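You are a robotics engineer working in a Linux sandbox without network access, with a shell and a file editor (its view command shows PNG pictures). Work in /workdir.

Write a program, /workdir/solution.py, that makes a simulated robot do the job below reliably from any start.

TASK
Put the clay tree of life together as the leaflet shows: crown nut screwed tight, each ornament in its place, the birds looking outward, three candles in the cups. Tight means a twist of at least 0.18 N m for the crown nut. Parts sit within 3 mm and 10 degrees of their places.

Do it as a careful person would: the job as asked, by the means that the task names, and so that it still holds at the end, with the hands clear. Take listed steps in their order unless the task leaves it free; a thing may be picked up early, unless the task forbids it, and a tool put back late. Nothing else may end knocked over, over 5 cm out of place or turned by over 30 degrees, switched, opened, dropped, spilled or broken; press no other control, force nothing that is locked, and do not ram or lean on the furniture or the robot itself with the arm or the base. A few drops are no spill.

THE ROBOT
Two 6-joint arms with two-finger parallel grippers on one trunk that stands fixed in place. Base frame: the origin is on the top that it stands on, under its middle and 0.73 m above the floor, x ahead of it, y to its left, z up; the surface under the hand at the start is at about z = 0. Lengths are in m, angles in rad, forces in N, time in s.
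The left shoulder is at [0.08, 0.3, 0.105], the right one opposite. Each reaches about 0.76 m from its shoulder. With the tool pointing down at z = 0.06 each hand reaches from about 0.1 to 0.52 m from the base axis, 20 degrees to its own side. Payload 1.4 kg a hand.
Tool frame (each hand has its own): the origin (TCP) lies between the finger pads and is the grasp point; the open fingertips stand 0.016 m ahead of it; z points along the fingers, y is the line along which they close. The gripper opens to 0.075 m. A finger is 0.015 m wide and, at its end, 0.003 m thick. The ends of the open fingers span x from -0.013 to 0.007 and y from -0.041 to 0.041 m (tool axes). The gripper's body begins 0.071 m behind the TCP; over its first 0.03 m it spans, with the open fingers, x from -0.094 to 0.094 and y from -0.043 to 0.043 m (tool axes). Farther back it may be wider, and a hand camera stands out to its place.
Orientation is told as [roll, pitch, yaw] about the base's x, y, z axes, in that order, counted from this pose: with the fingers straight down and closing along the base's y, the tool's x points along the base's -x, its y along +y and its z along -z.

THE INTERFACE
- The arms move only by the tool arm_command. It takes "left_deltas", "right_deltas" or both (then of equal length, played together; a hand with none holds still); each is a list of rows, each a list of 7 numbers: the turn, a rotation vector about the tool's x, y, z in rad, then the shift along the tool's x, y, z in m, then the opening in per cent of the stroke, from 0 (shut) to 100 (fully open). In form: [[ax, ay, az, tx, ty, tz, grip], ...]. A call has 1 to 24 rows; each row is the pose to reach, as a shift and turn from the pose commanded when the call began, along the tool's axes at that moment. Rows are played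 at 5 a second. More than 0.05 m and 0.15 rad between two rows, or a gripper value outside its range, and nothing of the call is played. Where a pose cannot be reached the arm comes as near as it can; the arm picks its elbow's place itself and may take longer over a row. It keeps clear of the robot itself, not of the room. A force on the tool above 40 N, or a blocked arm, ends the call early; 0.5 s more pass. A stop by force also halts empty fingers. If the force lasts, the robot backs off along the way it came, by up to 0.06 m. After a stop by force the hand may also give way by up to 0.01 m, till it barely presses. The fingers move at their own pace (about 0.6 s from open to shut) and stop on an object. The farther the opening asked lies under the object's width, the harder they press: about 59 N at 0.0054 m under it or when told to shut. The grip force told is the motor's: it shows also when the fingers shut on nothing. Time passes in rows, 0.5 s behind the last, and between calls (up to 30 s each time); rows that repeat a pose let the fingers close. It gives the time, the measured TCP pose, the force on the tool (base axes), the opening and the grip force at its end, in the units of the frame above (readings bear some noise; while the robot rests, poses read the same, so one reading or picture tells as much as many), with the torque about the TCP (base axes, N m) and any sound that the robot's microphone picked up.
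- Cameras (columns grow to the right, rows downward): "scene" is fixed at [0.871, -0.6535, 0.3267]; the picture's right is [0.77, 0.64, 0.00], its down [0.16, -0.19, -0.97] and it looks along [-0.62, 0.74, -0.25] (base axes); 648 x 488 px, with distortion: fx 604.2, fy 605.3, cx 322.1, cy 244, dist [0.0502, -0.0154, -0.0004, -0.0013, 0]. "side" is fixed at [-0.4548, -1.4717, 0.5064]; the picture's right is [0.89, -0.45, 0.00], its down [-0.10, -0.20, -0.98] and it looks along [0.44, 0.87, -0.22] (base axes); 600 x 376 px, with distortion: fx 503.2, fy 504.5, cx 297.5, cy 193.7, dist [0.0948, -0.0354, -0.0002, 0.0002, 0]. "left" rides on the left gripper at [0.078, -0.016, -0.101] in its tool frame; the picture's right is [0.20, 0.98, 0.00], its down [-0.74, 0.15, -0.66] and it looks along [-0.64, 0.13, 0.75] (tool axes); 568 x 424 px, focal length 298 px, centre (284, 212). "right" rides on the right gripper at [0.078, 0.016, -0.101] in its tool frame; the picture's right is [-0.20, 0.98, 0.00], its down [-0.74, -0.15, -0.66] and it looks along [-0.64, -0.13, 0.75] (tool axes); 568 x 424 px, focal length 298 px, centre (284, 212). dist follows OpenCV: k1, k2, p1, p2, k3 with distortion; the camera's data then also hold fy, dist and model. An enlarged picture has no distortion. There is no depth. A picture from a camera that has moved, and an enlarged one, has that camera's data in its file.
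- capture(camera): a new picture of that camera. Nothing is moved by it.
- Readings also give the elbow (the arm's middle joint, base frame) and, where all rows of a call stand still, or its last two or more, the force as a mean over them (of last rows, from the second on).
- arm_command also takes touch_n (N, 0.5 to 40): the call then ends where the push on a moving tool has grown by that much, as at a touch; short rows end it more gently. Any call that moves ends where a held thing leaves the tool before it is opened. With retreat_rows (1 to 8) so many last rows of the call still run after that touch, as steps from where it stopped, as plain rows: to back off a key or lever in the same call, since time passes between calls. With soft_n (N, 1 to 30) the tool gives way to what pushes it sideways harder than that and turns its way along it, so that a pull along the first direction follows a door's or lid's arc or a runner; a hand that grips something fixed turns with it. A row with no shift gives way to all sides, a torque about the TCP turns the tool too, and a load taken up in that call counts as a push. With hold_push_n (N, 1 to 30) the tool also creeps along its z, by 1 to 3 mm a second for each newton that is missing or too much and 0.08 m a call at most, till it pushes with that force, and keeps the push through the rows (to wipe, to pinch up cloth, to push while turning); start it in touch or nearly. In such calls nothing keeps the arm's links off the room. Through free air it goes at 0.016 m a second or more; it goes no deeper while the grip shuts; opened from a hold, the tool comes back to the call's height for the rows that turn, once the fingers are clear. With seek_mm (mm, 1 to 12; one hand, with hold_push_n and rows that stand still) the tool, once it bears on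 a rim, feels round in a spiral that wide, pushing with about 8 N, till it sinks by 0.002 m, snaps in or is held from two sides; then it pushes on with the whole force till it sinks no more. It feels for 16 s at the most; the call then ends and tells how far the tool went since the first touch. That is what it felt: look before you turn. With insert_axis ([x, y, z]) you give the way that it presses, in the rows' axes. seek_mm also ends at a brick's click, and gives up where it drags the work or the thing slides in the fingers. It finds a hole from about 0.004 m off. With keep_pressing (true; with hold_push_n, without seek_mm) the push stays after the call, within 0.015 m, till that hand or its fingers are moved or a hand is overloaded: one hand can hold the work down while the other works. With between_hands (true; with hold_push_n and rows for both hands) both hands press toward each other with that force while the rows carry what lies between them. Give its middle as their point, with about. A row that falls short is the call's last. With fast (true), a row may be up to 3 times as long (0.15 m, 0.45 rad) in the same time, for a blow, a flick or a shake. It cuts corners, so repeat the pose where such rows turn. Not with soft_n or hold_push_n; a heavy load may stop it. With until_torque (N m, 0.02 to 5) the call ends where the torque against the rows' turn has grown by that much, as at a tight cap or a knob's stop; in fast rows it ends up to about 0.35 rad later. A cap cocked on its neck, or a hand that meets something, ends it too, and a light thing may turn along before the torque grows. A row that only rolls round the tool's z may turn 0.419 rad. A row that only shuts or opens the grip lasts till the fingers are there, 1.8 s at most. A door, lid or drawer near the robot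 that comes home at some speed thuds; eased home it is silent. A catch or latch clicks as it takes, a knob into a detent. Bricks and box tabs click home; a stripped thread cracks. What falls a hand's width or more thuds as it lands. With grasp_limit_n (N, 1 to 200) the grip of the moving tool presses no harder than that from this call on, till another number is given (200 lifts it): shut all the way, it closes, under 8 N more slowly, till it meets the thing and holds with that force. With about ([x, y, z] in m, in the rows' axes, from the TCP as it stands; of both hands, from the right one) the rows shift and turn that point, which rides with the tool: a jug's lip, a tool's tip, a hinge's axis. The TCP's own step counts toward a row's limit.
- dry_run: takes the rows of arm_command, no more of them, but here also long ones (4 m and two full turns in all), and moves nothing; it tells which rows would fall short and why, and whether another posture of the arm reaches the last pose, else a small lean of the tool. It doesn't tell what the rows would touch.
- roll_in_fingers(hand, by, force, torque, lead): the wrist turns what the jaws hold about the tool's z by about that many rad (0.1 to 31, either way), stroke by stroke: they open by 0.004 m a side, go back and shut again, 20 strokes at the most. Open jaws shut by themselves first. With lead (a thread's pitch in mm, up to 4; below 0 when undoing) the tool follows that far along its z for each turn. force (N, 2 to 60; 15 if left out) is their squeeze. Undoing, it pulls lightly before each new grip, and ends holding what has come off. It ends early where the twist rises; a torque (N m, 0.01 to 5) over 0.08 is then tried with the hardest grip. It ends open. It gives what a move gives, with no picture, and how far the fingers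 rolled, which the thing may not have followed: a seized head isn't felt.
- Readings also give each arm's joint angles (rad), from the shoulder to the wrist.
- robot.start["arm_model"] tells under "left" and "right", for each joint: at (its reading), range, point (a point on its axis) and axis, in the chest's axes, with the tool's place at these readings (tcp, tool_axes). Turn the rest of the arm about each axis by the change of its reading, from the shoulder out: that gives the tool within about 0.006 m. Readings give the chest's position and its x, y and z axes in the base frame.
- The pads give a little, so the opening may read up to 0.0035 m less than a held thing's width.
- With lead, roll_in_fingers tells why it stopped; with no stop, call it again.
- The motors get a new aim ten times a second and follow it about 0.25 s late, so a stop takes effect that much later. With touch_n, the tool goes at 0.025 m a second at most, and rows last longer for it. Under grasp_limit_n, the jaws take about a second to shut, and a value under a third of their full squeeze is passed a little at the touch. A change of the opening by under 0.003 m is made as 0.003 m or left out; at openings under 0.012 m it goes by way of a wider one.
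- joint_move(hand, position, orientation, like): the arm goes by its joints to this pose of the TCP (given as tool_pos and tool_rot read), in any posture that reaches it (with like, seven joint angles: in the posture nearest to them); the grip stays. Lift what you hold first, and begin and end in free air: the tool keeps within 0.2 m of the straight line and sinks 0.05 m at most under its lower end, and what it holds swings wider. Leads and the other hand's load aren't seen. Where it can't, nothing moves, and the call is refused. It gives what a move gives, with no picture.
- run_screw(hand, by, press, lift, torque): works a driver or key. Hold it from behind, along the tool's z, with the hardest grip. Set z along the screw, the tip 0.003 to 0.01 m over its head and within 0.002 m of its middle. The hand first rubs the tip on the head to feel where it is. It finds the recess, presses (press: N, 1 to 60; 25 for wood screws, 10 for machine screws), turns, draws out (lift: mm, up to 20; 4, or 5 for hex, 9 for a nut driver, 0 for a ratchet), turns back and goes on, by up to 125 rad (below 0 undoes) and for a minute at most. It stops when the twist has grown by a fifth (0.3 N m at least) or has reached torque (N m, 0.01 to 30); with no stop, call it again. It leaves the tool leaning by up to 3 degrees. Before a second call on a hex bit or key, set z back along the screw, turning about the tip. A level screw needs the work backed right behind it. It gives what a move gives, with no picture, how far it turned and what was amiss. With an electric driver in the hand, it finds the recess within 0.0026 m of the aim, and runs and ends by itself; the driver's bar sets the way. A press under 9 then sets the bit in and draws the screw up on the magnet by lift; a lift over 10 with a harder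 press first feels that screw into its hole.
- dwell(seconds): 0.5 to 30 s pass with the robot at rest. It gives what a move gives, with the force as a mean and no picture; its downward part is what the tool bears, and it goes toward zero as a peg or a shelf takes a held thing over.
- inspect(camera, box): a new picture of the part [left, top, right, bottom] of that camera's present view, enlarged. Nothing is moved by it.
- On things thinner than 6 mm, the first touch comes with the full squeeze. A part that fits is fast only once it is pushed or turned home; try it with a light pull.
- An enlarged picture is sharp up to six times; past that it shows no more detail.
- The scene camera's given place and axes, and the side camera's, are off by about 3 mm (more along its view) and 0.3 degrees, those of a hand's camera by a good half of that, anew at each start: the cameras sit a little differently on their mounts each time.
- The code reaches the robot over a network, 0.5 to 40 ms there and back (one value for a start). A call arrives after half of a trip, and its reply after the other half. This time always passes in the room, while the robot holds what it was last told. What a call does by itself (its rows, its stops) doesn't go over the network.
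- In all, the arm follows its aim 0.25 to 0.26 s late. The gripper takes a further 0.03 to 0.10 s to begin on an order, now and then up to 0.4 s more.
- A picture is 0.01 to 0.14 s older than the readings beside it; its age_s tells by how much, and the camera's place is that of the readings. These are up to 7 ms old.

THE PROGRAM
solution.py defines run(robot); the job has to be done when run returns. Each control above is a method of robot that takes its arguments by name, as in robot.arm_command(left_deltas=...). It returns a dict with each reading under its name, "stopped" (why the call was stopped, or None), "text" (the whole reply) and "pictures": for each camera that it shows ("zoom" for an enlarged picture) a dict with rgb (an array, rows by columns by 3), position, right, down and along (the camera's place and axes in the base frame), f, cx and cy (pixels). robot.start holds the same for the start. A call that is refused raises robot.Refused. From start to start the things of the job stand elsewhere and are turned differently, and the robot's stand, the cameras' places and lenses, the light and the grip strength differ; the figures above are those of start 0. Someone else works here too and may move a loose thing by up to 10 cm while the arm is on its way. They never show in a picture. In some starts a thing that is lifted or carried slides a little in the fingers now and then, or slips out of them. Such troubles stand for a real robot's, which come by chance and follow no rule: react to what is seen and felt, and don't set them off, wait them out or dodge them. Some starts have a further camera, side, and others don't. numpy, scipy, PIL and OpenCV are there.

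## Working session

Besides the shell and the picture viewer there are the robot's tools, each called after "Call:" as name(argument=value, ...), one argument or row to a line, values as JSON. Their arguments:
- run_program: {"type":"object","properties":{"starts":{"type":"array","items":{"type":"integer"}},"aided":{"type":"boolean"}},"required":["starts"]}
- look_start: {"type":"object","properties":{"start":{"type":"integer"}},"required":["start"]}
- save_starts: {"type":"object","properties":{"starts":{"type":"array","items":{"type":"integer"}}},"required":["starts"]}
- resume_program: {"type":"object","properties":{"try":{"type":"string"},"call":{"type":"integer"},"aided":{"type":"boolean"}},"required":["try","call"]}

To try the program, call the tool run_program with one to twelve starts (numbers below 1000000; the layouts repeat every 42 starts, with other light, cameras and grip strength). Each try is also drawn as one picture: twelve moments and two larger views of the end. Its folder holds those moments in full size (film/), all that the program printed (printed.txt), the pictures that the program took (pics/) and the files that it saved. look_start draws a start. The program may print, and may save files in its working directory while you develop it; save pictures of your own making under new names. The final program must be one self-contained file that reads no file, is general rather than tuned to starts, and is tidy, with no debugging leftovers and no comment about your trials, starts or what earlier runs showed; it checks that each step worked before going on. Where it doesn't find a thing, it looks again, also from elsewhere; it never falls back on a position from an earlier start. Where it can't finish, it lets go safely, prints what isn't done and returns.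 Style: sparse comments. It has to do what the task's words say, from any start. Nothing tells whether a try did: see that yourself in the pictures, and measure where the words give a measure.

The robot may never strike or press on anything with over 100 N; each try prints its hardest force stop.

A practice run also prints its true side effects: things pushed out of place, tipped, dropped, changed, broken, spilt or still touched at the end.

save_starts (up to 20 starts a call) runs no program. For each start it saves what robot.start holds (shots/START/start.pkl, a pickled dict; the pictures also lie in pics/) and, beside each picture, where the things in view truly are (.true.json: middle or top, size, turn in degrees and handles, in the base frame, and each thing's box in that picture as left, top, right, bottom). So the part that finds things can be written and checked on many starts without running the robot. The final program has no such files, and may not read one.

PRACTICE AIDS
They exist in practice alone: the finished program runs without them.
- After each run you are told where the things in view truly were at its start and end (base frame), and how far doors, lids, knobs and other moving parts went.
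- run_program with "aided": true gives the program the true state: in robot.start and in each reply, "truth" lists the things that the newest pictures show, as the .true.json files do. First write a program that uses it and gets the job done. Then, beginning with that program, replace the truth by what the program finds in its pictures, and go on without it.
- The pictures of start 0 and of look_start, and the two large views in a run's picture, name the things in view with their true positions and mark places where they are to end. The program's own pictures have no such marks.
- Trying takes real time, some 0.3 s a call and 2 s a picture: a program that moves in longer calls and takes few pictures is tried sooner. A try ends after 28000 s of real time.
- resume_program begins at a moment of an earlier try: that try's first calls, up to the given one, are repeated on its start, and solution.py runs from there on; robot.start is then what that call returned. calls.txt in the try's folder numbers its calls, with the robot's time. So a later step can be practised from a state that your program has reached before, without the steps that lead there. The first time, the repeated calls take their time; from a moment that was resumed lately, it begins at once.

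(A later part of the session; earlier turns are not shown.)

```bash
cd /workdir && cat src/g_eyes.py
```

```text
# ---------------------------------------------------------------- moving about and looking

WIDE, NARROW = (12, 8, 5, 3, 2, 1), (6, 4, 2, 1, 0.6)
LOOKOUTS = [(0.22, 0.08), (0.42, 0.1), (0.32, 0.34), (0.2, 0.5), (0.42, 0.4), (0.15, 0.2)]


class Trouble(Exception):
    """A step did not go as planned; the weight tells how much of the patience it uses up."""
    weight = 1


class Lost(Trouble):
    """The whole table was searched in vain."""
    weight = 4


class NoWay(Trouble):
    """No safe move was found, and nothing has moved."""


class Table:
    """The arms and the things on the table, as far as they are known. Shades only keep the arms away."""

    def __init__(self, robot):
        self.robot = robot
        self.rng = np.random.default_rng(1)
        self.kinds = make_kinds()
        self.kit = []
        self.arms = [Arm(robot, hand) for hand in HANDS]
        self.foot = Thing(self.kinds["foot"], pose(spin(2, -np.pi / 2), [0.3, 0, 0]))
        self.things, self.fixtures, self.shades, self.unseen = [self.foot], [], [], Thing(Unseen())
        self.glances, self.lost_at, self.yard, self.leeway = [], self.foot.centre, None, 0.0

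    def other(self, arm):
        return self.arms[arm is self.arms[0]]

    def fixed(self):
        """What cannot be moved. The robot keeps clear of its mounts by itself, so they may be given some leeway."""
        mounts = [Thing(self.kinds["arm mount"], arm.base @ pose(None, BASE[arm.hand] - self.leeway * EX)) for arm in self.arms]
        return mounts + [Thing(self.kinds["pole"])] + self.fixtures

    def standing(self, *without):
        return self.fixed() + [t for t in self.things if not any(t.carried_by(w) for w in without)]

    def loose(self, *without):
        return [t for t in self.things if t.host is None and t is not self.foot and t not in without]

    def obstacles(self, *without):
        return self.standing(*without) + self.shades + [self.unseen]

    def neighbour(self, arm, postures=None, margin=0.015):
        other = self.other(arm)
        return [Thing(Limb(other, [other.q] if postures is None else postures, margin))]

    @contextmanager
    def wary(self, floor):
        """Keeps the arms above what may stand anywhere."""
        before, self.unseen.kind.floor = self.unseen.kind.floor, floor
        try:
            yield
        finally:
            self.unseen.kind.floor = before

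    def move(self, thing, T):
        change = T @ inv(thing.pose)
        for t in self.things:
            if t.carried_by(thing):
                t.pose = change @ t.pose
                t.pose[:3, :3] = turn(turn_of(t.pose[:3, :3]))

    def forget(self, thing):
        self.lost_at = thing.centre * [1, 1, 0]
        self.things = [t for t in self.things if t is self.foot or not t.carried_by(thing)]

    def follow_up(self, arm, whole):
        """After a move: the load has gone along, unless it has left the fingers."""
        if arm.load:
            thing = arm.load
            self.move(thing, arm.tool @ arm.held)
            if not whole:
                arm.jaws(0, rows=5)
            if arm.opening < 0.001:
                arm.load = None
                self.forget(thing)
                raise Trouble(f"the {thing.kind.name} left the fingers")
        if not whole:
            arm.mishaps.append(arm.q)
            raise Trouble("the arm was stopped")

    def travel(self, arm, q, may_clear=True):
        """Moves an arm to a posture; the other arm goes home first if it is in the way and may be sent."""
        opening = arm.opening if arm.load else arm.grip
        if may_clear and distances(self.neighbour(arm, margin=0.05), *arm.balls(np.linspace(arm.q, q, 8), opening)).min() < 0.02:
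            self.park(self.other(arm))
        path = find_path(arm, q, opening, self.standing(arm.load) + self.neighbour(arm), self.shades + [self.unseen], self.rng)
        if path is not None:
            arm.trail = np.vstack([arm.q, path])
            self.follow_up(arm, arm.follow(path, rest=2))
        elif may_clear:
            self.park(self.other(arm), False)
            self.travel(arm, q, False)
        else:
            raise NoWay("no free way for the arm")

    def park(self, arm, may_clear=True):
        if np.abs(arm.q - arm.home).max() > 0.1:
            try:
                self.travel(arm, arm.home, False)
            except NoWay:
                if not may_clear:
                    raise
                self.park(self.other(arm), False)
                self.travel(arm, arm.home, False)

    def visit(self, arm, q, opening=STROKE, may_clear=True):
        """Takes an empty hand to a posture and opens it as soon as there is room; tells whether there was a way."""
        if clearance(arm, arm.q[None], opening, self.standing())[0] > 0.005:
            arm.grip = opening
        try:
            self.travel(arm, q, may_clear)
        except NoWay:
            return False
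        if arm.grip != opening:
            arm.jaws(opening)
        return True

    def viewpoints(self, arm, target, near, far, without=(), steep=(25, 90), beside=None, count=4000):
        """Postures in which the camera has the target in plain view, and the directions it looks along.
        The other arm is taken to be at home unless its postures are given."""
        rng, out = self.rng, target - BASE[arm.hand]
        slope = np.arcsin(rng.uniform(*np.sin(np.radians(steep)), count))
        R = spin(2, rng.normal(np.arctan2(out[1], out[0]), 1.2, count)) @ spin(1, np.pi / 2 + slope)
        R = R @ spin(2, rng.normal(np.pi / 2, 1.0, count))
        eyes = target - R[..., 2] * rng.uniform(near, far, (count, 1))
        Q, room = arm.solve(pose(R @ spin(0, -rng.uniform(0.2, 0.35, count)), eyes) @ inv(arm.lens))
        Q, eyes = Q[room > 0.1][:count // 8], eyes[room > 0.1][:count // 8]
        if not len(Q):
            return Q, eyes
        beside = [self.other(arm).home] if beside is None else beside
        rays = unit(eyes - target)
        sight = target + rays[:, None] * np.geomspace(0.012, 0.85 * np.linalg.norm(eyes - target, axis=1), 24).T[..., None]
        links = arm.balls(Q, STROKE)[0][:, :len(LINK_RADII) - 3]
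        ok = np.linalg.norm(sight[:, :, None] - links[:, None], axis=-1).min((1, 2)) > 0.07
        ok &= distances(self.standing(*without) + self.neighbour(arm, beside[:1], -0.004), sight, 0.0) > 0.005
        ok &= clearance(arm, Q, STROKE, self.obstacles() + self.neighbour(arm, beside)) > 0.025
        return Q[ok], -rays[ok]

    def look(self, arm, around=None, margin=0.0):
        view = arm.look(around, margin)
        view.hands = [o for a in self.arms for shape, T in a.fingers() for o in outlines(view, shape, T)]
        return view

    def around(self, point, radius, without=None):
        """Shapes and poses of the parts and racks near a point."""
        things = self.things + [t for t in self.fixtures if "rack" in t.kind.name]
        return [(t.kind.shape, t.pose) for t in things if t is not without and norm(t.centre - point) < t.kind.radius + radius]

    def fit(self, views, thing, belief, reaches, start=None):
        start = thing.pose if start is None else start
        if thing.kind.round:
            belief = belief.copy()
            belief[:3, :3] = inv(inv(belief[:3, :3]) + 0.05 * np.outer(start[:3, 2], start[:3, 2]))
        return Fit(views, thing.kind, start, belief, self.around(thing.centre, thing.kind.radius + 0.11, thing), reaches)

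    # ------------------------------------------------------------ the foot, and the arms' flaws

    def glance(self, arm, point):
        """A wide picture of a point from above, as far as the arm can get one."""
        Q, rays = self.viewpoints(arm, point, 0.28, 0.55, self.things, (45, 90))
        if len(Q):
            self.visit(arm, Q[np.argmin(np.linalg.norm((Q - arm.q) * JOINT_EFFORT, axis=1) + 3 * rays[:, 2])])
        return self.look(arm)

    def spot_foot(self, arm, view):
        """Looks straight at the foot if the picture shows it, and takes its pose from it and the parts on it."""
        foot, before = self.foot, self.foot.pose
        score, spot = find_disc(view)
        if score < 0.2 or spot[1] * arm.side < -0.15 and not self.other(arm).load:
            return False
        if not arm.has_in_view(view.pose, foot.kind.balls + spot).all():
            spot = find_disc(self.glance(arm, spot))[1]
        view, tree = self.look(arm, foot.kind.points + spot, 0.02), copy.copy(foot.kind)
        tree.shape = [Piece(p.colour, apply(inv(before) @ t.pose, p.points) / MM)
                      for t in self.things if t.carried_by(foot) for p in t.kind.shape]
        belief = information([0.05, 0.05, 0.3], [0.015, 0.015, 0.002])
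        fits = [Fit([view], tree, pose(spin(2, yaw), spot), belief, [], WIDE) for yaw in heading(before) + np.arange(-75, 91, 15) * DEG]
        self.move(foot, max(fits, key=lambda fit: fit.score).pose)
        best = self.fit([view], foot, information([0.05, 0.05, 0.01], 0.002), NARROW[2:])
        found = foot.kind.like(levelled(best.pose, foot.kind.centre / 4), before)
        moved = best.score > 0.5 and np.abs(apply(found, foot.kind.points) - apply(before, foot.kind.points)).max() > 0.004
        self.move(foot, found if moved else before)
        return best.score > 0.5

    def find_foot(self):
        """Looks for the foot where it was, then along the table."""
        arms = sorted((arm for arm in self.arms if not arm.load), key=lambda arm: norm(BASE[arm.hand] - self.foot.centre))
        spots = [(arm, self.foot.centre * [1, 1, 0]) for arm in arms]
        spots += [(arm, np.array([x, y * arm.side, 0])) for x, y in LOOKOUTS for arm in arms]
        with self.wary(0.155):
            if not any(self.spot_foot(arm, self.glance(arm, spot)) for arm, spot in spots * 2):
                raise Trouble("the foot is not to be found")

    def learn(self, arm, movable, count):
        """Learns the arm's flaws by looking at the foot from many sides; tells whether the sightings agree."""
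        foot, visited, wanted = self.foot, [], len(arm.sightings) + count
        self.park(self.other(arm))
        for _ in range(2 * count + 1):
            Q = np.vstack([self.viewpoints(arm, foot.centre, 0.2, far, [foot], (20, 90))[0] for far in (0.3, 0.45, 0.7)])
            if len(arm.sightings) == wanted or not len(Q):
                break
            distance = np.linalg.norm((arm.forward(Q) @ arm.lens)[:, :3, 3] - foot.centre, axis=1)
            tips = arm.forward(Q)[:, :3, 3]
            merit = -4 * distance - 0.15 * np.linalg.norm((Q - arm.q) * JOINT_EFFORT, axis=1)
            merit -= 1.0 * ((tips[:, 2] < 0.18) & (np.linalg.norm((tips - foot.centre)[:, :2], axis=1) < 0.16))
            if visited:
                merit += cdist(Q * [2, 1, 1, 1.3, 1.3, 0.6], np.array(visited) * [2, 1, 1, 1.3, 1.3, 0.6]).min(1)
            visited.append(Q[np.argmax(merit)])
            if self.visit(arm, visited[-1]):
                view = self.look(arm, foot.points, 0.01 if len(arm.sightings) > 1 else 0.05)
                fit = self.fit([view], foot, information(0.12, 0.04), (35, 25, 16, 10, 6, 4, 2, 1))
                if fit.score < 0.25:
                    return False
                if fit.score > 0.45:
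                    arm.sightings.append([arm.reading, inv(view.pose) @ fit.pose, fit.weights, None])
                    stand, worst = calibrate(arm, foot, movable)
                    if worst > 6:
                        return False
                    self.move(foot, stand)
        return len(arm.sightings) >= 4

    def learn_both(self, count):
        """Both arms learn from the foot; they start afresh if it has not stood still meanwhile."""
        for _ in range(4):
            near, far = sorted(self.arms, key=lambda arm: norm(BASE[arm.hand] - self.foot.centre))
            before = [(arm.flaws, len(arm.sightings)) for arm in self.arms]
            if self.learn(near, True, count) and self.learn(far, False, count) and self.learn(near, False, 1):
                for sighting in near.sightings + far.sightings:
                    sighting[3] = self.foot.pose if sighting[3] is None else sighting[3]
                return
            for arm, (flaws, kept) in zip(self.arms, before):
                arm.assume(flaws)
                del arm.sightings[kept:]
            self.find_foot()
        raise Trouble("the foot could not be seen well enough")

    # ------------------------------------------------------------ searching

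    def patches(self, arm, view, shrink, point, without=None):
        screens = arm.fingers() + [(t.kind.shape, t.pose) for t in self.fixtures if t.kind.name == "leaflet"]
        view.slack = 0.0015
        return find_patches(view, self.around(point, 2, without), screens, shrink, view.scale(point))

    def close_up(self, arm, points, kinds, without=None):
        """The patches that might be one of the kinds, in an enlarged picture of these points."""
        view, middle = self.look(arm, points, 0.022), (points.min(0) + points.max(0)) / 2
        reach = (0.5 * np.ptp(points, axis=0).max() + 0.015) * view.scale(middle)
        return [p for p in self.patches(arm, view, 4, middle, without)
                if any(p.might_be(k) for k in kinds) and norm(p.middle - view.project(middle)) < reach][:4]

    def identify(self, arm, patch, kinds):
        """Adds the thing that a patch of a wide picture shows, if it is of one of the kinds."""
        rays = patch.view.direction(patch.pixels)
        points = patch.view.pose[:3, 3] + rays * norm(patch.point - patch.view.pose[:3, 3])
        others = self.around(patch.point, 0.2)
        found = [(*recognise([p], [k for k in kinds if p.might_be(k)], others), p) for p in self.close_up(arm, points, kinds)]
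        for score, kind, T, patch in sorted(found, key=lambda f: -f[0]):
            if score > 0.55 and np.mean(distances(self.things, apply(T, kind.balls)[:, None], 0.0) < 0.001) < 0.1:
                self.things.append(Thing(kind, kind.settled(T), patch))
                return

    def confirm(self, arm, thing):
        """Holds a second view against the first. A thing that it does not bear out is forgotten."""
        first, others = thing.glimpse, self.around(thing.centre, 0.2, thing)
        kinds = [k for k in self.missing(True) if first.might_be(k)]
        found = [recognise([first, second], [k for k in kinds if second.might_be(k)], others)
                 for second in self.close_up(arm, thing.points, [thing.kind], thing)]
        score, kind, T = max(found, key=lambda f: f[0], default=(0, None, None))
        if score > 0.6:
            thing.kind, thing.pose, thing.glimpse = kind, kind.settled(T), None
        else:
            self.things.remove(thing)

    def missing(self, sure=False):
        """The kinds of which the table has too few."""
        found = [t.kind for t in self.things if not (sure and t.glimpse)]
        return [kind for kind in dict.fromkeys(self.kit) if found.count(kind) < self.kit.count(kind)]

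    @staticmethod
    def shows(arm, cameras, X, before):
        """Which points the cameras show from above, and from another direction than before."""
        rays = unit(X - cameras[..., None, :3, 3])
        return arm.has_in_view(cameras, X) & (rays[..., 2] < -0.55) & ((rays * before).sum(-1) < 0.93)

    def next_view(self, X, worth, before):
        """Sends an arm where most of the points' worth is in view. Points that no arm gets to see lose worth."""
        best = (0, None, None)
        for arm in self.arms:
            chance = worth ** 2 * (np.linalg.norm(X - BASE[arm.hand], axis=1) < 0.66) + 1e-12
            for k in self.rng.choice(len(X), 3, p=chance / chance.sum()):
                Q = self.viewpoints(arm, X[k], 0.22, 0.5, self.things, (35, 90), count=2000)[0][:80]
                if not len(Q):
                    worth[k] *= 0.6
                    continue
                gain = self.shows(arm, arm.forward(Q) @ arm.lens, X, before) @ worth
                gain = gain / (2.5 + np.linalg.norm((Q - arm.q) * JOINT_EFFORT, axis=1))
                best = max(best, (gain.max(), arm, Q[np.argmax(gain)]), key=lambda b: b[0])
        return best[1] if best[1] and self.visit(*best[1:]) else None

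    def search(self, near, spread):
        """Looks over the table, beginning round a point, till every part of the kit is seen from two sides."""
        cells = np.mgrid[0.0:0.68:0.03, -0.75:0.68:0.03, 0.015:0.02].reshape(3, -1).T
        cells = cells[distances([t for t in self.fixed() if "rack" not in t.kind.name], cells[:, None], 0.0) > 0.006]
        worth, leads = 1 / (1 + (np.linalg.norm(cells - near, axis=1) / spread) ** 3), np.zeros(len(cells))
        for _ in range(45):
            if not self.missing(True):
                break
            unsure = [t for t in self.things if t.glimpse]
            X = np.vstack([cells] + [t.centre for t in unsure])
            before = np.vstack([0 * cells] + [t.glimpse.view.direction(t.glimpse.middle) for t in unsure])
            worth /= worth.max()
            wanted = (worth + leads) * (1 if self.missing() else 0.001)
            wanted, start = np.r_[wanted, np.full(len(unsure), 10.0)], wanted + 1e-15
            arm = self.next_view(X, wanted, before)
            fade = wanted[:len(cells)] / start
            if arm:
                view = self.look(arm)
                self.glances.append((arm, arm.reading, view))
                shown = self.shows(arm, view.pose, X, before)
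                sight = X[:, None] + np.linspace(0.03, 0.5, 16)[:, None] * (view.pose[:3, 3] - X[:, None])
                fade *= np.where(shown, np.where(distances(self.things + self.fixtures, sight, 0.0) > 0.008, 0.03, 0.4), 1)[:len(cells)]
            worth, leads = worth * fade, leads * fade * 0.8
            if arm:
                for k, thing in enumerate(unsure, len(cells)):
                    if shown[k] and distances([t for t in self.things if t is not thing], sight[k:k + 1], 0.0)[0] > 0.008:
                        self.confirm(arm, thing)
                for point in self.scan(arm, view, cells):
                    leads[np.argmin(np.linalg.norm(cells - point, axis=1))] = 6
        self.things = [t for t in self.things if not t.glimpse or t.kind in self.missing(True)]

    def scan(self, arm, view, cells):
        """Identifies what is new in a wide picture; returns the places of patches at its edges."""
        leads = []
        for patch in self.patches(arm, view, 1, view.pose[:3, 3] * [1, 1, 0]):
            kinds = [k for k in self.missing(True) if patch.might_be(k)]
            known = distances(self.things, patch.point[None, None], 0.0)[0] < 0.001
            if kinds and not known and np.linalg.norm(cells - patch.point, axis=1).min() < 0.04:
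                if self.shows(arm, view.pose, patch.point[None], 0)[0]:
                    self.identify(arm, patch, kinds)
                else:
                    leads.append(patch.point)
        return leads

    def find_fixtures(self):
        """Finds the leaflet and the racks in the wide pictures taken so far."""
        for arm, reading, view in self.glances:
            view.pose = arm.camera(reading)
        views, masks, self.fixtures = [g[2] for g in self.glances], [g[0].screen for g in self.glances], []
        for name, least in (("leaflet", 0.15), ("pin rack", 0.55), ("candle rack", 0.55)):
            kind = self.kinds[name]
            (x0, y0, _), (x1, y1, top) = kind.points.min(0), kind.points.max(0)
            near, far, low = (0.4, 0.15, 0.002) if name == "leaflet" else (0.1, x1, top)
            corners = np.array([(x0, y0, low), (x0, y1, low), (far, y1, top), (far, y0, top)])
            spots = np.mgrid[near:0.66:0.009, -0.7:0.6:0.009, 0:1].reshape(3, -1).T
            spots = spots[distances([self.foot] + self.fixtures, spots[:, None] + corners / 2 - [0, 0, 0.003], 0.0) > 0.005]
            score, T = find_board(views, masks, corners, pose(np.tile(np.eye(3), (len(spots), 1, 1)), spots))
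            if score > least:
                self.fixtures.append(Thing(kind, T))

    def fence_in(self):
        """The yard is the part of the table that the kit is known to have to itself; the fence takes in the robot too."""
        points = [t.points[:, :2] for t in self.things + self.fixtures]
        self.yard = ConvexHull(np.vstack(points + ([self.yard.points[self.yard.vertices]] if self.yard else [])))
        self.unseen.kind.fence = ConvexHull(np.vstack([self.yard.points] + [t.points[:, :2] for t in self.fixed()]))

    def survey(self):
        """Finds the foot, learns the arms by it, then finds the fixtures and the parts."""
        with self.wary(0.155):
            for (x, y), arm in itertools.product(LOOKOUTS[2::-1], self.arms):
                view = self.glance(arm, np.array([x, y * arm.side, 0]))
                self.glances.append((arm, arm.reading, view))
            self.move(self.foot, pose(self.foot.pose[:3, :3], max((find_disc(g[2]) for g in self.glances), key=lambda f: f[0])[1]))
        self.find_foot()
        with self.wary(0.085):
            self.learn_both(6)
            self.find_fixtures()
            self.search(self.foot.centre, 0.45)
        self.find_fixtures()
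        self.fence_in()
```

```bash
cd /workdir && cat src/h_hands.py
```

```text
# ---------------------------------------------------------------- taking, placing and turning

PITCH = 0.001
STEP = 5 * DEG


class Place:
    """Where a part is to sit, on the table or in its host's frame, and how deep it goes in or on.
    Above and below are its neighbours on the trunk; way is how a part was last brought to it."""

    def __init__(self, name, kind, seat, on=None, depth=0.0):
        self.name, self.kind, self.seat, self.on, self.depth = name, kind, seat, on, depth
        self.rise = max(depth + 0.02, 0.025)
        self.part = self.above = self.below = self.way = None

    @property
    def marks(self):
        """The parts by which it is found in a picture, the best first."""
        return [p.part for p in (self.on, self.below) if p and p.part]

    @property
    def pose(self):
        return self.seat if self.on is None else (self.on.part or self.on).pose @ self.seat

    @property
    def askew(self):
        return 0.0 if self.kind.round else wrap(heading(self.part.pose) - heading(self.pose))

    def ways(self):
        """The poses in which the part may be brought, and what each costs. A bird can be turned once it sits."""
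        if self.on is None or len(self.kind.copies) > 1:
            return self.pose @ self.kind.copies, 0.0
        yaws = np.radians(np.arange(-180, 180, 15))
        return self.pose @ pose(spin(2, yaws)), 0.6 * (yaws != 0) + 0.1 * np.abs(yaws)


class Hands(Table):
    """The single acts of the job. Each checks its outcome and raises Trouble if that is amiss."""

    def __init__(self, robot):
        super().__init__(robot)
        self.failures, self.missed = 0, Counter()

    def costs(self, arm, holds, poses, away, things):
        things = things + self.neighbour(arm, [self.other(arm).home])
        batch = 6000 // max(len(poses), 1) + 1
        return np.vstack([stations(arm, holds[k:k + batch], poses, away, things) for k in range(0, len(holds), batch)])

    def rise_for(self, thing):
        """How far a thing has to be lifted to come free."""
        rises = np.array([0.025, 0.04, 0.06, 0.085, 0.115])
        return rises[np.argmax(distances(self.standing(thing), thing.balls + rises[:, None, None] * EZ, 0.0) > 0.006)]

    def exits(self, thing):
        """Shifts that set a thing free: straight up, or sideways where the tree hangs over it."""
        def free(away, things, start=0 * EZ):
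            clear = distances(things, thing.balls + start + np.linspace(0, 1, 10)[:, None, None] * away, 0.0)
            return clear.min() > min(clear[0], 0.005) - 0.0015

        up, tree = self.rise_for(thing) * EZ, [t for t in self.standing(thing) if t.host]
        if free(up, tree):
            return [up]
        sideways = np.c_[disc(0, 0, 0.055), np.full(12, 0.006)]
        return [d for d in sideways if free(d, self.standing(thing)) and free(up, tree, d)] or [up]

    def bear(self, arm, goal, height, pace=0.3, tolerance=None, **options):
        """Moves the load straight to this height over a pose."""
        T = shifted(arm.load.kind.like(goal, arm.load.pose), height * EZ) @ inv(arm.held)
        self.follow_up(arm, arm.line(T, pace, arm.held[:3, 3], **options))
        if tolerance:
            self.follow_up(arm, arm.settle(T, tolerance, arm.held[:3, 3]))

    def locate(self, views, thing, reaches):
        """Corrects the pose of a thing that is at rest; returns how far it was off."""
        belief, before = information([0.03, 0.03, 0.1], [0.008, 0.008, 0.0025]), thing.centre
        fit = self.fit(views, thing, belief, reaches)
        if fit.score < 0.45:
            starts = [shifted(thing.pose, d) for d in 0.002 * np.vstack([0 * EZ, np.eye(3), -np.eye(3)])]
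            fit = max([fit] + [self.fit(views, thing, belief, NARROW[1:], start) for start in starts], key=lambda f: f.score)
        if fit.score < 0.3:
            if thing.host is None:
                self.forget(thing)
            raise Trouble(f"the {thing.kind.name} is not where it was")
        self.move(thing, fit.pose)
        return norm(thing.centre - before)

    def let_go(self, arm, opening):
        arm.load = None
        arm.jaws(opening)
        arm.line(arm.tool @ pose(None, -BACK * EZ))

    @contextmanager
    def hand_at(self, arm, thing, grasp, width):
        """Brings the open fingers round a thing and yields the tool's pose; unless they take it, they then back off.
        The posture counts as a mishap till all has gone well."""
        planned, fingers = thing.pose, hand_balls(arm.hand, width + SLACK)

        def goal(back=0.0):
            x = gap(planned @ grasp, thing.kind.like(thing.pose, planned) @ grasp)
            T = nudged(planned @ grasp, np.r_[x[:2].clip(-0.04, 0.04), x[2:]])
            low = (apply(T, fingers[:, :3])[:, 2] - fingers[:, 3]).min()
            return shifted(T, max(0.002 - low, 0) * EZ) @ pose(None, -back * EZ)

        self.park(self.other(arm))
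        arm.mishaps.append(arm.solve(goal())[0])
        if not self.visit(arm, arm.solve(goal(BACK))[0], width + SLACK):
            raise NoWay(f"no free way to the {thing.kind.name}")
        views = [self.look(arm, thing.points, 0.015)]
        off = self.locate(views, thing, WIDE)
        Q, room = arm.solve(np.array([goal(), goal(0.02), goal(BACK)]))
        if off > 0.012 or room.min() < -0.03 or distances(self.standing(thing), *arm.balls(Q, width + SLACK)).min() < -0.003:
            raise Trouble(f"the {thing.kind.name} has moved")
        self.follow_up(arm, arm.settle(goal(BACK), 0.003))
        try:
            for back, guard in ((0.02, {}), (0.0, {"touch_n": 20})):
                whole, views[-1].slack = arm.line(goal(back), **guard), 0.0015
                views = [views[-1], self.look(arm, thing.points, 0.008)]
                self.locate(views, thing, NARROW)
                whole = whole and arm.settle(goal(back), 0.0015, tries=2, **guard)
                self.follow_up(arm, whole or back == 0 and norm(gap(arm.tool, goal())[3:]) < 0.004)
            yield goal()
            arm.mishaps.pop()
        finally:
            if not arm.load:
                self.let_go(arm, width + SLACK)
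                if thing.host is None:
                    self.move(thing, thing.kind.settled(thing.pose))

    def pinch(self, arm, width, squeeze):
        arm.jaws(0, squeeze)
        if not np.clip(width - 0.006, 0.001, 0.72 * width) < arm.opening < width + 0.006:
            self.missed[width] += 1
            raise Trouble("the fingers did not close as they should")

    def take(self, arm, thing, grasp, width):
        hold, things = [Hold(grasp, width, 0)], self.obstacles(thing)
        away = min(self.exits(thing), key=lambda d: self.costs(arm, hold, thing.pose[None], d, things).min())
        with self.hand_at(arm, thing, grasp, width) as goal:
            self.pinch(arm, width, thing.kind.squeeze)
            arm.load, arm.held = thing, inv(goal) @ thing.pose
            arm.held[[0, 2], 3] = (inv(arm.tool) @ thing.pose)[[0, 2], 3]
        self.follow_up(arm, True)
        self.bear(arm, thing.pose, away[2], 0.5)
        if away[:2].any():
            self.bear(arm, shifted(thing.pose, away), -away[2])
        self.look_at_load(arm)

    def fit_load(self, arm, views, reaches):
        """Finds how the load sits in the fingers, also if it has slid; returns how far its lower end was off."""
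        thing, tool = arm.load, arm.tool
        belief = information([0.05, 0.12, 0.05], [0.003, 0.002, 0.003], tool[:3, :3], thing.centre - tool[:3, 3])
        fit, before = self.fit(views, thing, belief, reaches), thing.pose[:3, 3]
        if len(views) == 1:
            unmoved = self.fit(views, thing, 50 * belief, reaches)
            fit = unmoved if unmoved.score > fit.score - 0.08 else fit
        down = tool[:3, :3] @ unit(tool[2, :3] * [-1, 0, -1])
        for enough, tilts, slides in ((0.75, [0], (-7, 7, 14, 21)), (0.4, (-0.25, 0.25), (-7, 0, 7, 14, 21))):
            if fit.score < enough:
                starts = [nudged(thing.pose, np.r_[a * tool[:3, 1], s * MM * down], tool[:3, 3]) for a in tilts for s in slides]
                slid = max((self.fit(views, thing, belief, WIDE[1:], start) for start in starts), key=lambda f: f.score)
                fit = slid if slid.score > fit.score + 0.12 else fit
        if fit.score < 0.25:
            raise Trouble(f"the {thing.kind.name} does not show in the fingers")
        self.move(thing, fit.pose)
        arm.held = inv(tool) @ thing.pose
        return norm(thing.pose[:3, 3] - before)

    def look_at_load(self, arm):
        self.fit_load(arm, [self.look(arm, arm.load.points, 0.01)], WIDE[1:])

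    def holding_costs(self, arm, poses, rise):
        return self.costs(arm, [Hold(inv(arm.held), arm.opening, 0)], poses, rise * EZ, self.obstacles(arm.load))[0]

    def bring(self, arm, place):
        """Carries the load to over a place; returns its pose there in the place's frame."""
        ways, extra = place.ways()
        cost = self.holding_costs(arm, ways, place.rise) + extra
        if np.isinf(cost.min()):
            raise NoWay(f"the {place.kind.name} is not held so that it can be put down there")
        way = ways[np.argmin(cost)]
        self.travel(arm, arm.solve(shifted(way, place.rise * EZ) @ inv(arm.held))[0])
        return inv(place.pose) @ way

    def set_down(self, arm, place):
        """Puts the load on the table. One that may topple or roll has to be found anew."""
        thing = arm.load
        goal = place.pose @ self.bring(arm, place)
        try:
            self.look_at_load(arm)
        except Trouble:
            print(f"the {thing.kind.name} is set down by feel")
        else:
            self.bear(arm, goal, 0.007, tolerance=0.002)
        goal = thing.kind.like(goal, thing.pose)
        arm.line(shifted(goal, -0.003 * EZ) @ inv(arm.held), 0.2, free=False, rest=2, touch_n=15)
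        self.move(thing, goal)
        self.let_go(arm, arm.opening + SLACK)
        if thing.kind.pinned or goal[2, 2] < 0.99:
            return self.forget(thing)
        self.locate([self.look(arm, thing.points, 0.02)], thing, WIDE)
        self.move(thing, thing.kind.settled(thing.pose))

    # ------------------------------------------------------------ on the tree

    def unwatched(self, arm, point):
        """The cost of working at a point too near to the other arm's base for that arm to watch."""
        return np.clip(50 * (0.33 - norm((point - BASE[self.other(arm).hand])[:2])), 0, 2.5)

    def post(self, arm, point, postures, without, square=0.9):
        """Sends the other arm to where it sees a point from the side; returns the arms that watch.
        Square is the sine of the angle wanted between the two cameras' views."""
        eye, own = self.other(arm), point - (arm.forward(postures[0]) @ arm.lens)[:3, 3]
        for far, steep in ((0.45, (8, 40)), (0.65, (5, 70))):
            Q, rays = self.viewpoints(eye, point, 0.17, far, [without], steep, postures, 6000)
            if len(Q):
                across = np.abs(np.cross(unit(rays * [1, 1, 0]), unit(own * [1, 1, 0]))[:, 2])
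                sight = (eye.forward(Q) @ eye.lens)[:, :3, 3] - point
                clear = distances(self.loose(without), point + np.linspace(0.05, 0.8, 24)[:, None] * sight[:, None], 0.0)
                cost = 3 * np.linalg.norm(sight, axis=1) - 2 * rays[:, 2] + 60 * np.maximum(0.02 - clear, 0)
                cost += 0.3 * np.linalg.norm((Q - eye.q) * JOINT_EFFORT, axis=1) + 4 * np.abs(np.minimum(across, 0.9) - square)
                if any(self.visit(eye, q, may_clear=False) for q in Q[np.argsort(cost)[:3]]):
                    return [arm, eye]
        self.park(eye, False)
        return [arm]

    def follow_host(self, views, host):
        """Takes note if the tree has shifted or the host has turned on the trunk."""
        fit = self.fit(views, host, information([0.002, 0.002, 0.06], [0.004, 0.004, 0.001]), WIDE)
        change = gap(host.pose, host.kind.like(fit.pose, host.pose))
        if fit.score > 0.4 and norm(change[3:5]) + host.kind.radius * abs(change[2]) > 0.0025:
            self.move(self.foot, shifted(self.foot.pose, change[3:] * [1, 1, 0]))
            self.move(host, swivelled(host.pose, change[2]))

    def anchored(self, views, marks):
        """Those views that show one of the marks, each with its camera shifted so that it shows where it is known."""
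        found = []
        for view in map(copy.copy, views):
            view.slack = 5e-5
            for mark in marks:
                fit = self.fit([view], mark, information([0.005, 0.005, 0.01], 0.002), NARROW)
                if fit.score > 0.3:
                    view.pose = mark.pose @ inv(mark.kind.like(fit.pose, mark.pose)) @ view.pose
                    found.append(view)
                    break
        return found

    def sight(self, arms, place, thing, whole):
        """Pictures of a part at its place: close up, or with all of its host, which is then followed."""
        host, mouth = place.on.part, apply(place.pose, place.depth * EZ)
        near = thing.points[np.linalg.norm((thing.points - mouth)[:, :2], axis=1) < 0.07]
        points = np.vstack([thing.points, host.points] if whole else [near, mouth + 0.02 * (CORNERS - EZ / 2)])
        views = [self.look(arm, points, 0.01) for arm in arms]
        if whole:
            for view in views:
                view.slack = 0.001
            self.follow_host(views, host)
        return views

    def watch(self, arms, place, whole=False):
        """Measures the first arm's load against its place's host; returns how far it was off."""
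        views = self.anchored(self.sight(arms, place, arms[0].load, whole), place.marks)
        if not views:
            raise Trouble(f"the {place.on.name} is not where it was")
        off = self.fit_load(arms[0], views, WIDE[1:] if whole else NARROW)
        if off > 0.007 and np.isinf(self.holding_costs(arms[0], (place.pose @ place.way)[None], place.rise)[0]):
            raise Trouble(f"the {place.kind.name} has slid too far in the fingers")
        return off

    def insert(self, arm, place, retries):
        """Sets the load in or on its place under the eyes of both hands. If it meets the rim, it is tried farther on and
        farther back along its own camera's view, which tells least about that."""
        thing = arm.load
        way = place.way = self.bring(arm, place)
        seated, backed = arm.solve(place.pose @ way @ inv(arm.held) @ pose(np.array([np.eye(3)] * 2), [0 * EZ, -BACK * EZ]))[0]
        mouth = apply(place.pose, (place.depth + 0.002) * EZ)
        arms = self.post(arm, mouth, [arm.q, (arm.q + seated) / 2, seated, backed], thing, 0.65 if retries else 0.9)
        onward = unit((mouth - arm.camera(arm.reading)[:3, 3]) * [1, 1, 0]) @ place.pose[:3, :3]
        self.watch(arms, place, True)
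        for step in (0, 0, 1, -1):
            aside = shifted(way, step * (0.002 + 0.0015 * retries) * onward)
            for _ in range(4):
                self.bear(arm, place.pose @ aside, place.depth + 0.0035)
                if self.watch(arms, place) < 0.0015:
                    break
            self.bear(arm, place.pose @ aside, place.depth + 0.002, tolerance=0.0008)
            if self.descend(arms, place, aside):
                break
            self.bear(arm, thing.pose, place.pose[2, 3] + place.depth + 0.005 - thing.pose[2, 3])
        else:
            raise Trouble(f"the {place.name} does not go in")
        self.let_go(arm, arm.opening + SLACK)
        thing.host, place.part = place.on.part, thing
        self.move(thing, place.pose if len(thing.kind.copies) > 1 else place.pose @ way)
        self.verify(arms, place)

    def descend(self, arms, place, way):
        """Goes down by stages, so that a part that meets a rim presses but lightly; tells whether it got home."""
        def astray():
            off = arms[0].load.pose[:3, 3] - place.pose[:3, 3] - height * EZ
            return off[2] > (0.003 if height >= 0 else 0.006) or norm(off[:2]) > 0.0034 + norm(way[:2, 3]) / 2

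        for sunk in (0.005, 0.017, 0.1):
            height = max(place.depth - sunk, -0.001)
            self.bear(arms[0], place.pose @ way, height, 0.25 if sunk < 0.1 else 0.4, free=False)
            if sunk == 0.005 or astray():
                self.watch(arms, place)
                if astray():
                    return False
            if height < 0:
                return True

    def sits(self, views, place):
        """Whether the pictures show the part on its seat; its turn is taken from them."""
        thing, kind = place.part, place.kind
        self.move(thing, pose(spin(2, heading(thing.pose)), place.pose[:3, 3]))
        views = self.anchored(views, place.marks) or views
        fit = self.fit(views, thing, information([0.06, 0.06, 0.15], [0.0015, 0.0015, 0.004]), NARROW)
        good = fit.score > 0.4 and norm(apply(fit.pose, kind.centre) - thing.centre) < 0.003 and fit.pose[2, 2] > np.cos(8 * DEG)
        if good:
            self.move(thing, pose(spin(2, heading(fit.pose)), place.pose[:3, 3]))
        return good, fit

    def verify(self, arms, place):
        if not self.sits(self.sight(arms, place, place.part, True), place)[0]:
            raise Trouble(f"the {place.name} is not seen on its seat")

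    def best_stroke(self, thing, starts, turns, sink=0.0):
        """The arm, grasp, width and turn by which a seated part can be turned farthest toward one of the turns.
        The hand may begin at any of the starts, which are counted in steps round the part."""
        kind, best = thing.kind, (-np.inf,)
        yaws, things = pose(spin(2, STEP * np.arange(72))), self.obstacles(thing) + [t for t in self.things if t.host is thing]
        for arm, wanted in itertools.product(self.arms, turns):
            cost = self.costs(arm, kind.holds, shifted(thing.pose, -sink * EZ) @ yaws, sink * EZ, things) + self.unease(kind.holds)[:, None]
            steps = int(np.sign(wanted)) * np.arange(min(np.ceil(abs(wanted) / STEP), 33) + 1, dtype=int)
            worst = np.maximum.accumulate(cost[:, (np.array(starts)[:, None] + steps) % 72], 2)
            done = np.minimum(np.abs(steps) * STEP, abs(wanted))
            merit = np.where(steps != 0, 2 * (done - abs(wanted)) + (done == abs(wanted)) - worst, -np.inf)
            merit -= 0.5 * self.unwatched(arm, thing.centre)
            g, start, k = np.unravel_index(np.argmax(merit), merit.shape)
            grasp, width, _ = kind.holds[g]
            best = max(best, (merit.max(), arm, yaws[starts[start]] @ grasp, width, np.sign(wanted) * done[k]), key=lambda b: b[0])
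        if len(best) == 1:
            raise NoWay(f"the {kind.name} cannot be turned")
        return best[1:]

    def whim(self, count):
        """Chance costs that lead to other choices after a failure."""
        return self.rng.uniform(0, 0.25 * min(self.failures, 6), count)

    def unease(self, holds):
        return [hold.awkward + self.missed[hold.width] for hold in holds] + self.whim(len(holds))

    def swivel(self, arm, start, axis, a, b, pace=1.0, **options):
        """Turns the hand from one angle off its start to another, about the upright axis through a point."""
        poses = np.array([swivelled(start, x, axis) for x in np.linspace(a, b, int(abs(b - a) / 0.05) + 2)])
        self.follow_up(arm, arm.follow(np.clip(arm.solve(poses)[0], JOINT_LOW, JOINT_HIGH), pace, **options))

    def face(self, place):
        """Turns a seated part about its axis toward the heading that it should have."""
        thing, wanted = place.part, -place.askew
        other_way = [wanted - 2 * np.pi * np.sign(wanted)] * bool(abs(wanted) > 1)
        arm, grasp, width, by = self.best_stroke(thing, [0], [wanted] + other_way)
        with self.hand_at(arm, thing, grasp, width) as start:
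            by -= wrap(wanted + place.askew)
            self.pinch(arm, width, 15)
            self.swivel(arm, start, thing.pose[:3, 3], 0, by, 0.7, free=False, rest=2)
            self.move(thing, swivelled(thing.pose, gap(start, arm.tool)[2]))
        self.verify([arm], place)

    def follow_crown(self, arms, place):
        """Pictures of the nut, anchored on the part under it. The tree creeps as the nut is turned, and is followed."""
        bough, views = place.below.part, self.sight(arms, place.below, place.part, False)
        for view in views[1:]:
            view.slack = 0.001
        belief = information([0.005, 0.005, 0.1], [0.003, 0.003, 0.001])
        fit = self.fit(views, bough, belief, WIDE)
        if fit.score < 0.5:
            turned = [self.fit(views, bough, belief, WIDE, swivelled(bough.pose, a * DEG)) for a in (-6, -12, -20, 8)]
            fit = max([fit] + turned, key=lambda f: f.score)
        if fit.score < 0.3:
            raise Trouble(f"the {place.below.name} is not where it was")
        change = gap(bough.pose, fit.pose)
        self.move(self.foot, shifted(swivelled(self.foot.pose, change[2]), change[3:] * [1, 1, 0]))
        return self.anchored(views, [bough])

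    def thread_left(self, arms, place):
        """Measures how far the nut stands above the part under it."""
        nut, home = place.part, place.below.pose[2, 3] + place.below.kind.shape[0].points[:, 2].max()
        fit = self.fit(self.follow_crown(arms, place), nut, information(0.03, [0.001, 0.001, 0.003]), NARROW)
        if fit.score < 0.3:
            raise Trouble("the nut is not seen on its thread")
        left = np.clip(fit.pose[2, 3] - home, 0, 0.007)
        place.seat = shifted(place.seat, (home + left - place.pose[2, 3]) * EZ)
        self.move(nut, shifted(nut.pose, (home + left - nut.pose[2, 3]) * EZ))
        return left

    def nut_dots(self, arm, place):
        """The ten red dots round the nut as a wave in the frame of the part under it: its phase is ten times their turn."""
        for view in self.follow_crown([arm], place):
            frame = pose(place.below.part.pose[:3, :3], [*place.below.part.pose[:2, 3], place.pose[2, 3]])
            eye = apply(inv(frame), view.pose[:3, 3])
            a, z = np.meshgrid(np.arctan2(eye[1], eye[0]) + np.arange(-36, 36) * DEG, [0.025, 0.026, 0.027])
            rgb = view.sample(view.project(apply(frame, np.stack([0.015 * np.cos(a), 0.015 * np.sin(a), z], -1))))
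            return np.mean((1 - rgb[..., 1] / (rgb[..., 0] + 1)) * np.exp(10j * a))
        return 0j

    def tighten(self, place):
        """Runs the nut down in long strokes with a light grip, and the last of the way in short steps."""
        nut, left = place.part, 0.007
        arm, grasp, width, by = self.best_stroke(nut, range(72), [-33 * STEP], 0.008)
        with self.hand_at(arm, nut, grasp, width) as start:
            drop, axis = -by / (2 * np.pi) * PITCH, nut.pose[:3, 3]
            sweep = arm.solve(np.array([swivelled(start, a, axis) for a in np.linspace(0, by, 9)]))[0]
            arms = self.post(arm, nut.centre - 0.012 * EZ, sweep, nut)
            for count in range(int(9 * PITCH / drop)):
                seen = self.thread_left(arms, place)
                if count * drop > 2.5 * PITCH and seen > 5.3 * PITCH:
                    nut.host = place.part = None
                    break
                left = min(seen, left - drop / 2)
                start, axis = shifted(start, nut.pose[:3, 3] - axis), nut.pose[:3, 3]
                self.follow_up(arm, arm.settle(start, 0.0012, tries=1))
                if left > drop + 0.65 * PITCH:
                    self.pinch(arm, width, 8)
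                    self.swivel(arm, shifted(start, -0.003 * EZ), axis, 0, by, free=False)
                elif self.firm_up(arm, place, start, width, by):
                    return
                arm.jaws(width + SLACK)
                self.swivel(arm, shifted(start, nut.pose[:3, 3] - axis), nut.pose[:3, 3], by, 0)
        raise Trouble("the nut does not get tight")

    def firm_up(self, arm, place, start, width, by):
        """One stroke in short steps. Once the nut lags behind a light grip, the hardest one takes over and bears down, so
        that the foot holds on the table. Tells whether the nut then stands, so that the fingers slip or the tree turns along."""
        axis, angles = place.part.pose[:3, 3], np.linspace(0, by, int(-by / (12 * DEG)) + 2)
        self.pinch(arm, width, 10)
        dots, twist, stands, hard = self.nut_dots(arm, place), 0.0, 0, False
        try:
            for a, b in zip(angles, angles[1:]):
                self.swivel(arm, shifted(start, -(0.006 if hard else 0.003) * EZ), axis, a, b, 0.6, free=False)
                torque = arm.reply[arm.hand + "_wrist_torque"][2]
                before, dots, twist = dots, self.nut_dots(arm, place), max(twist, torque)
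                clear = min(abs(before), abs(dots)) > 0.03
                share = abs(np.angle(dots / before)) / 10 / (a - b) if clear else 0.5 * (torque < 0.3)
                stands += hard and share < 0.4
                if stands >= (2 if twist > 0.28 else 4):
                    return True
                if share < 0.6 and not hard:
                    hard = True
                    self.pinch(arm, width, 200)
            return False
        finally:
            arm.line(arm.tool, free=False)
```

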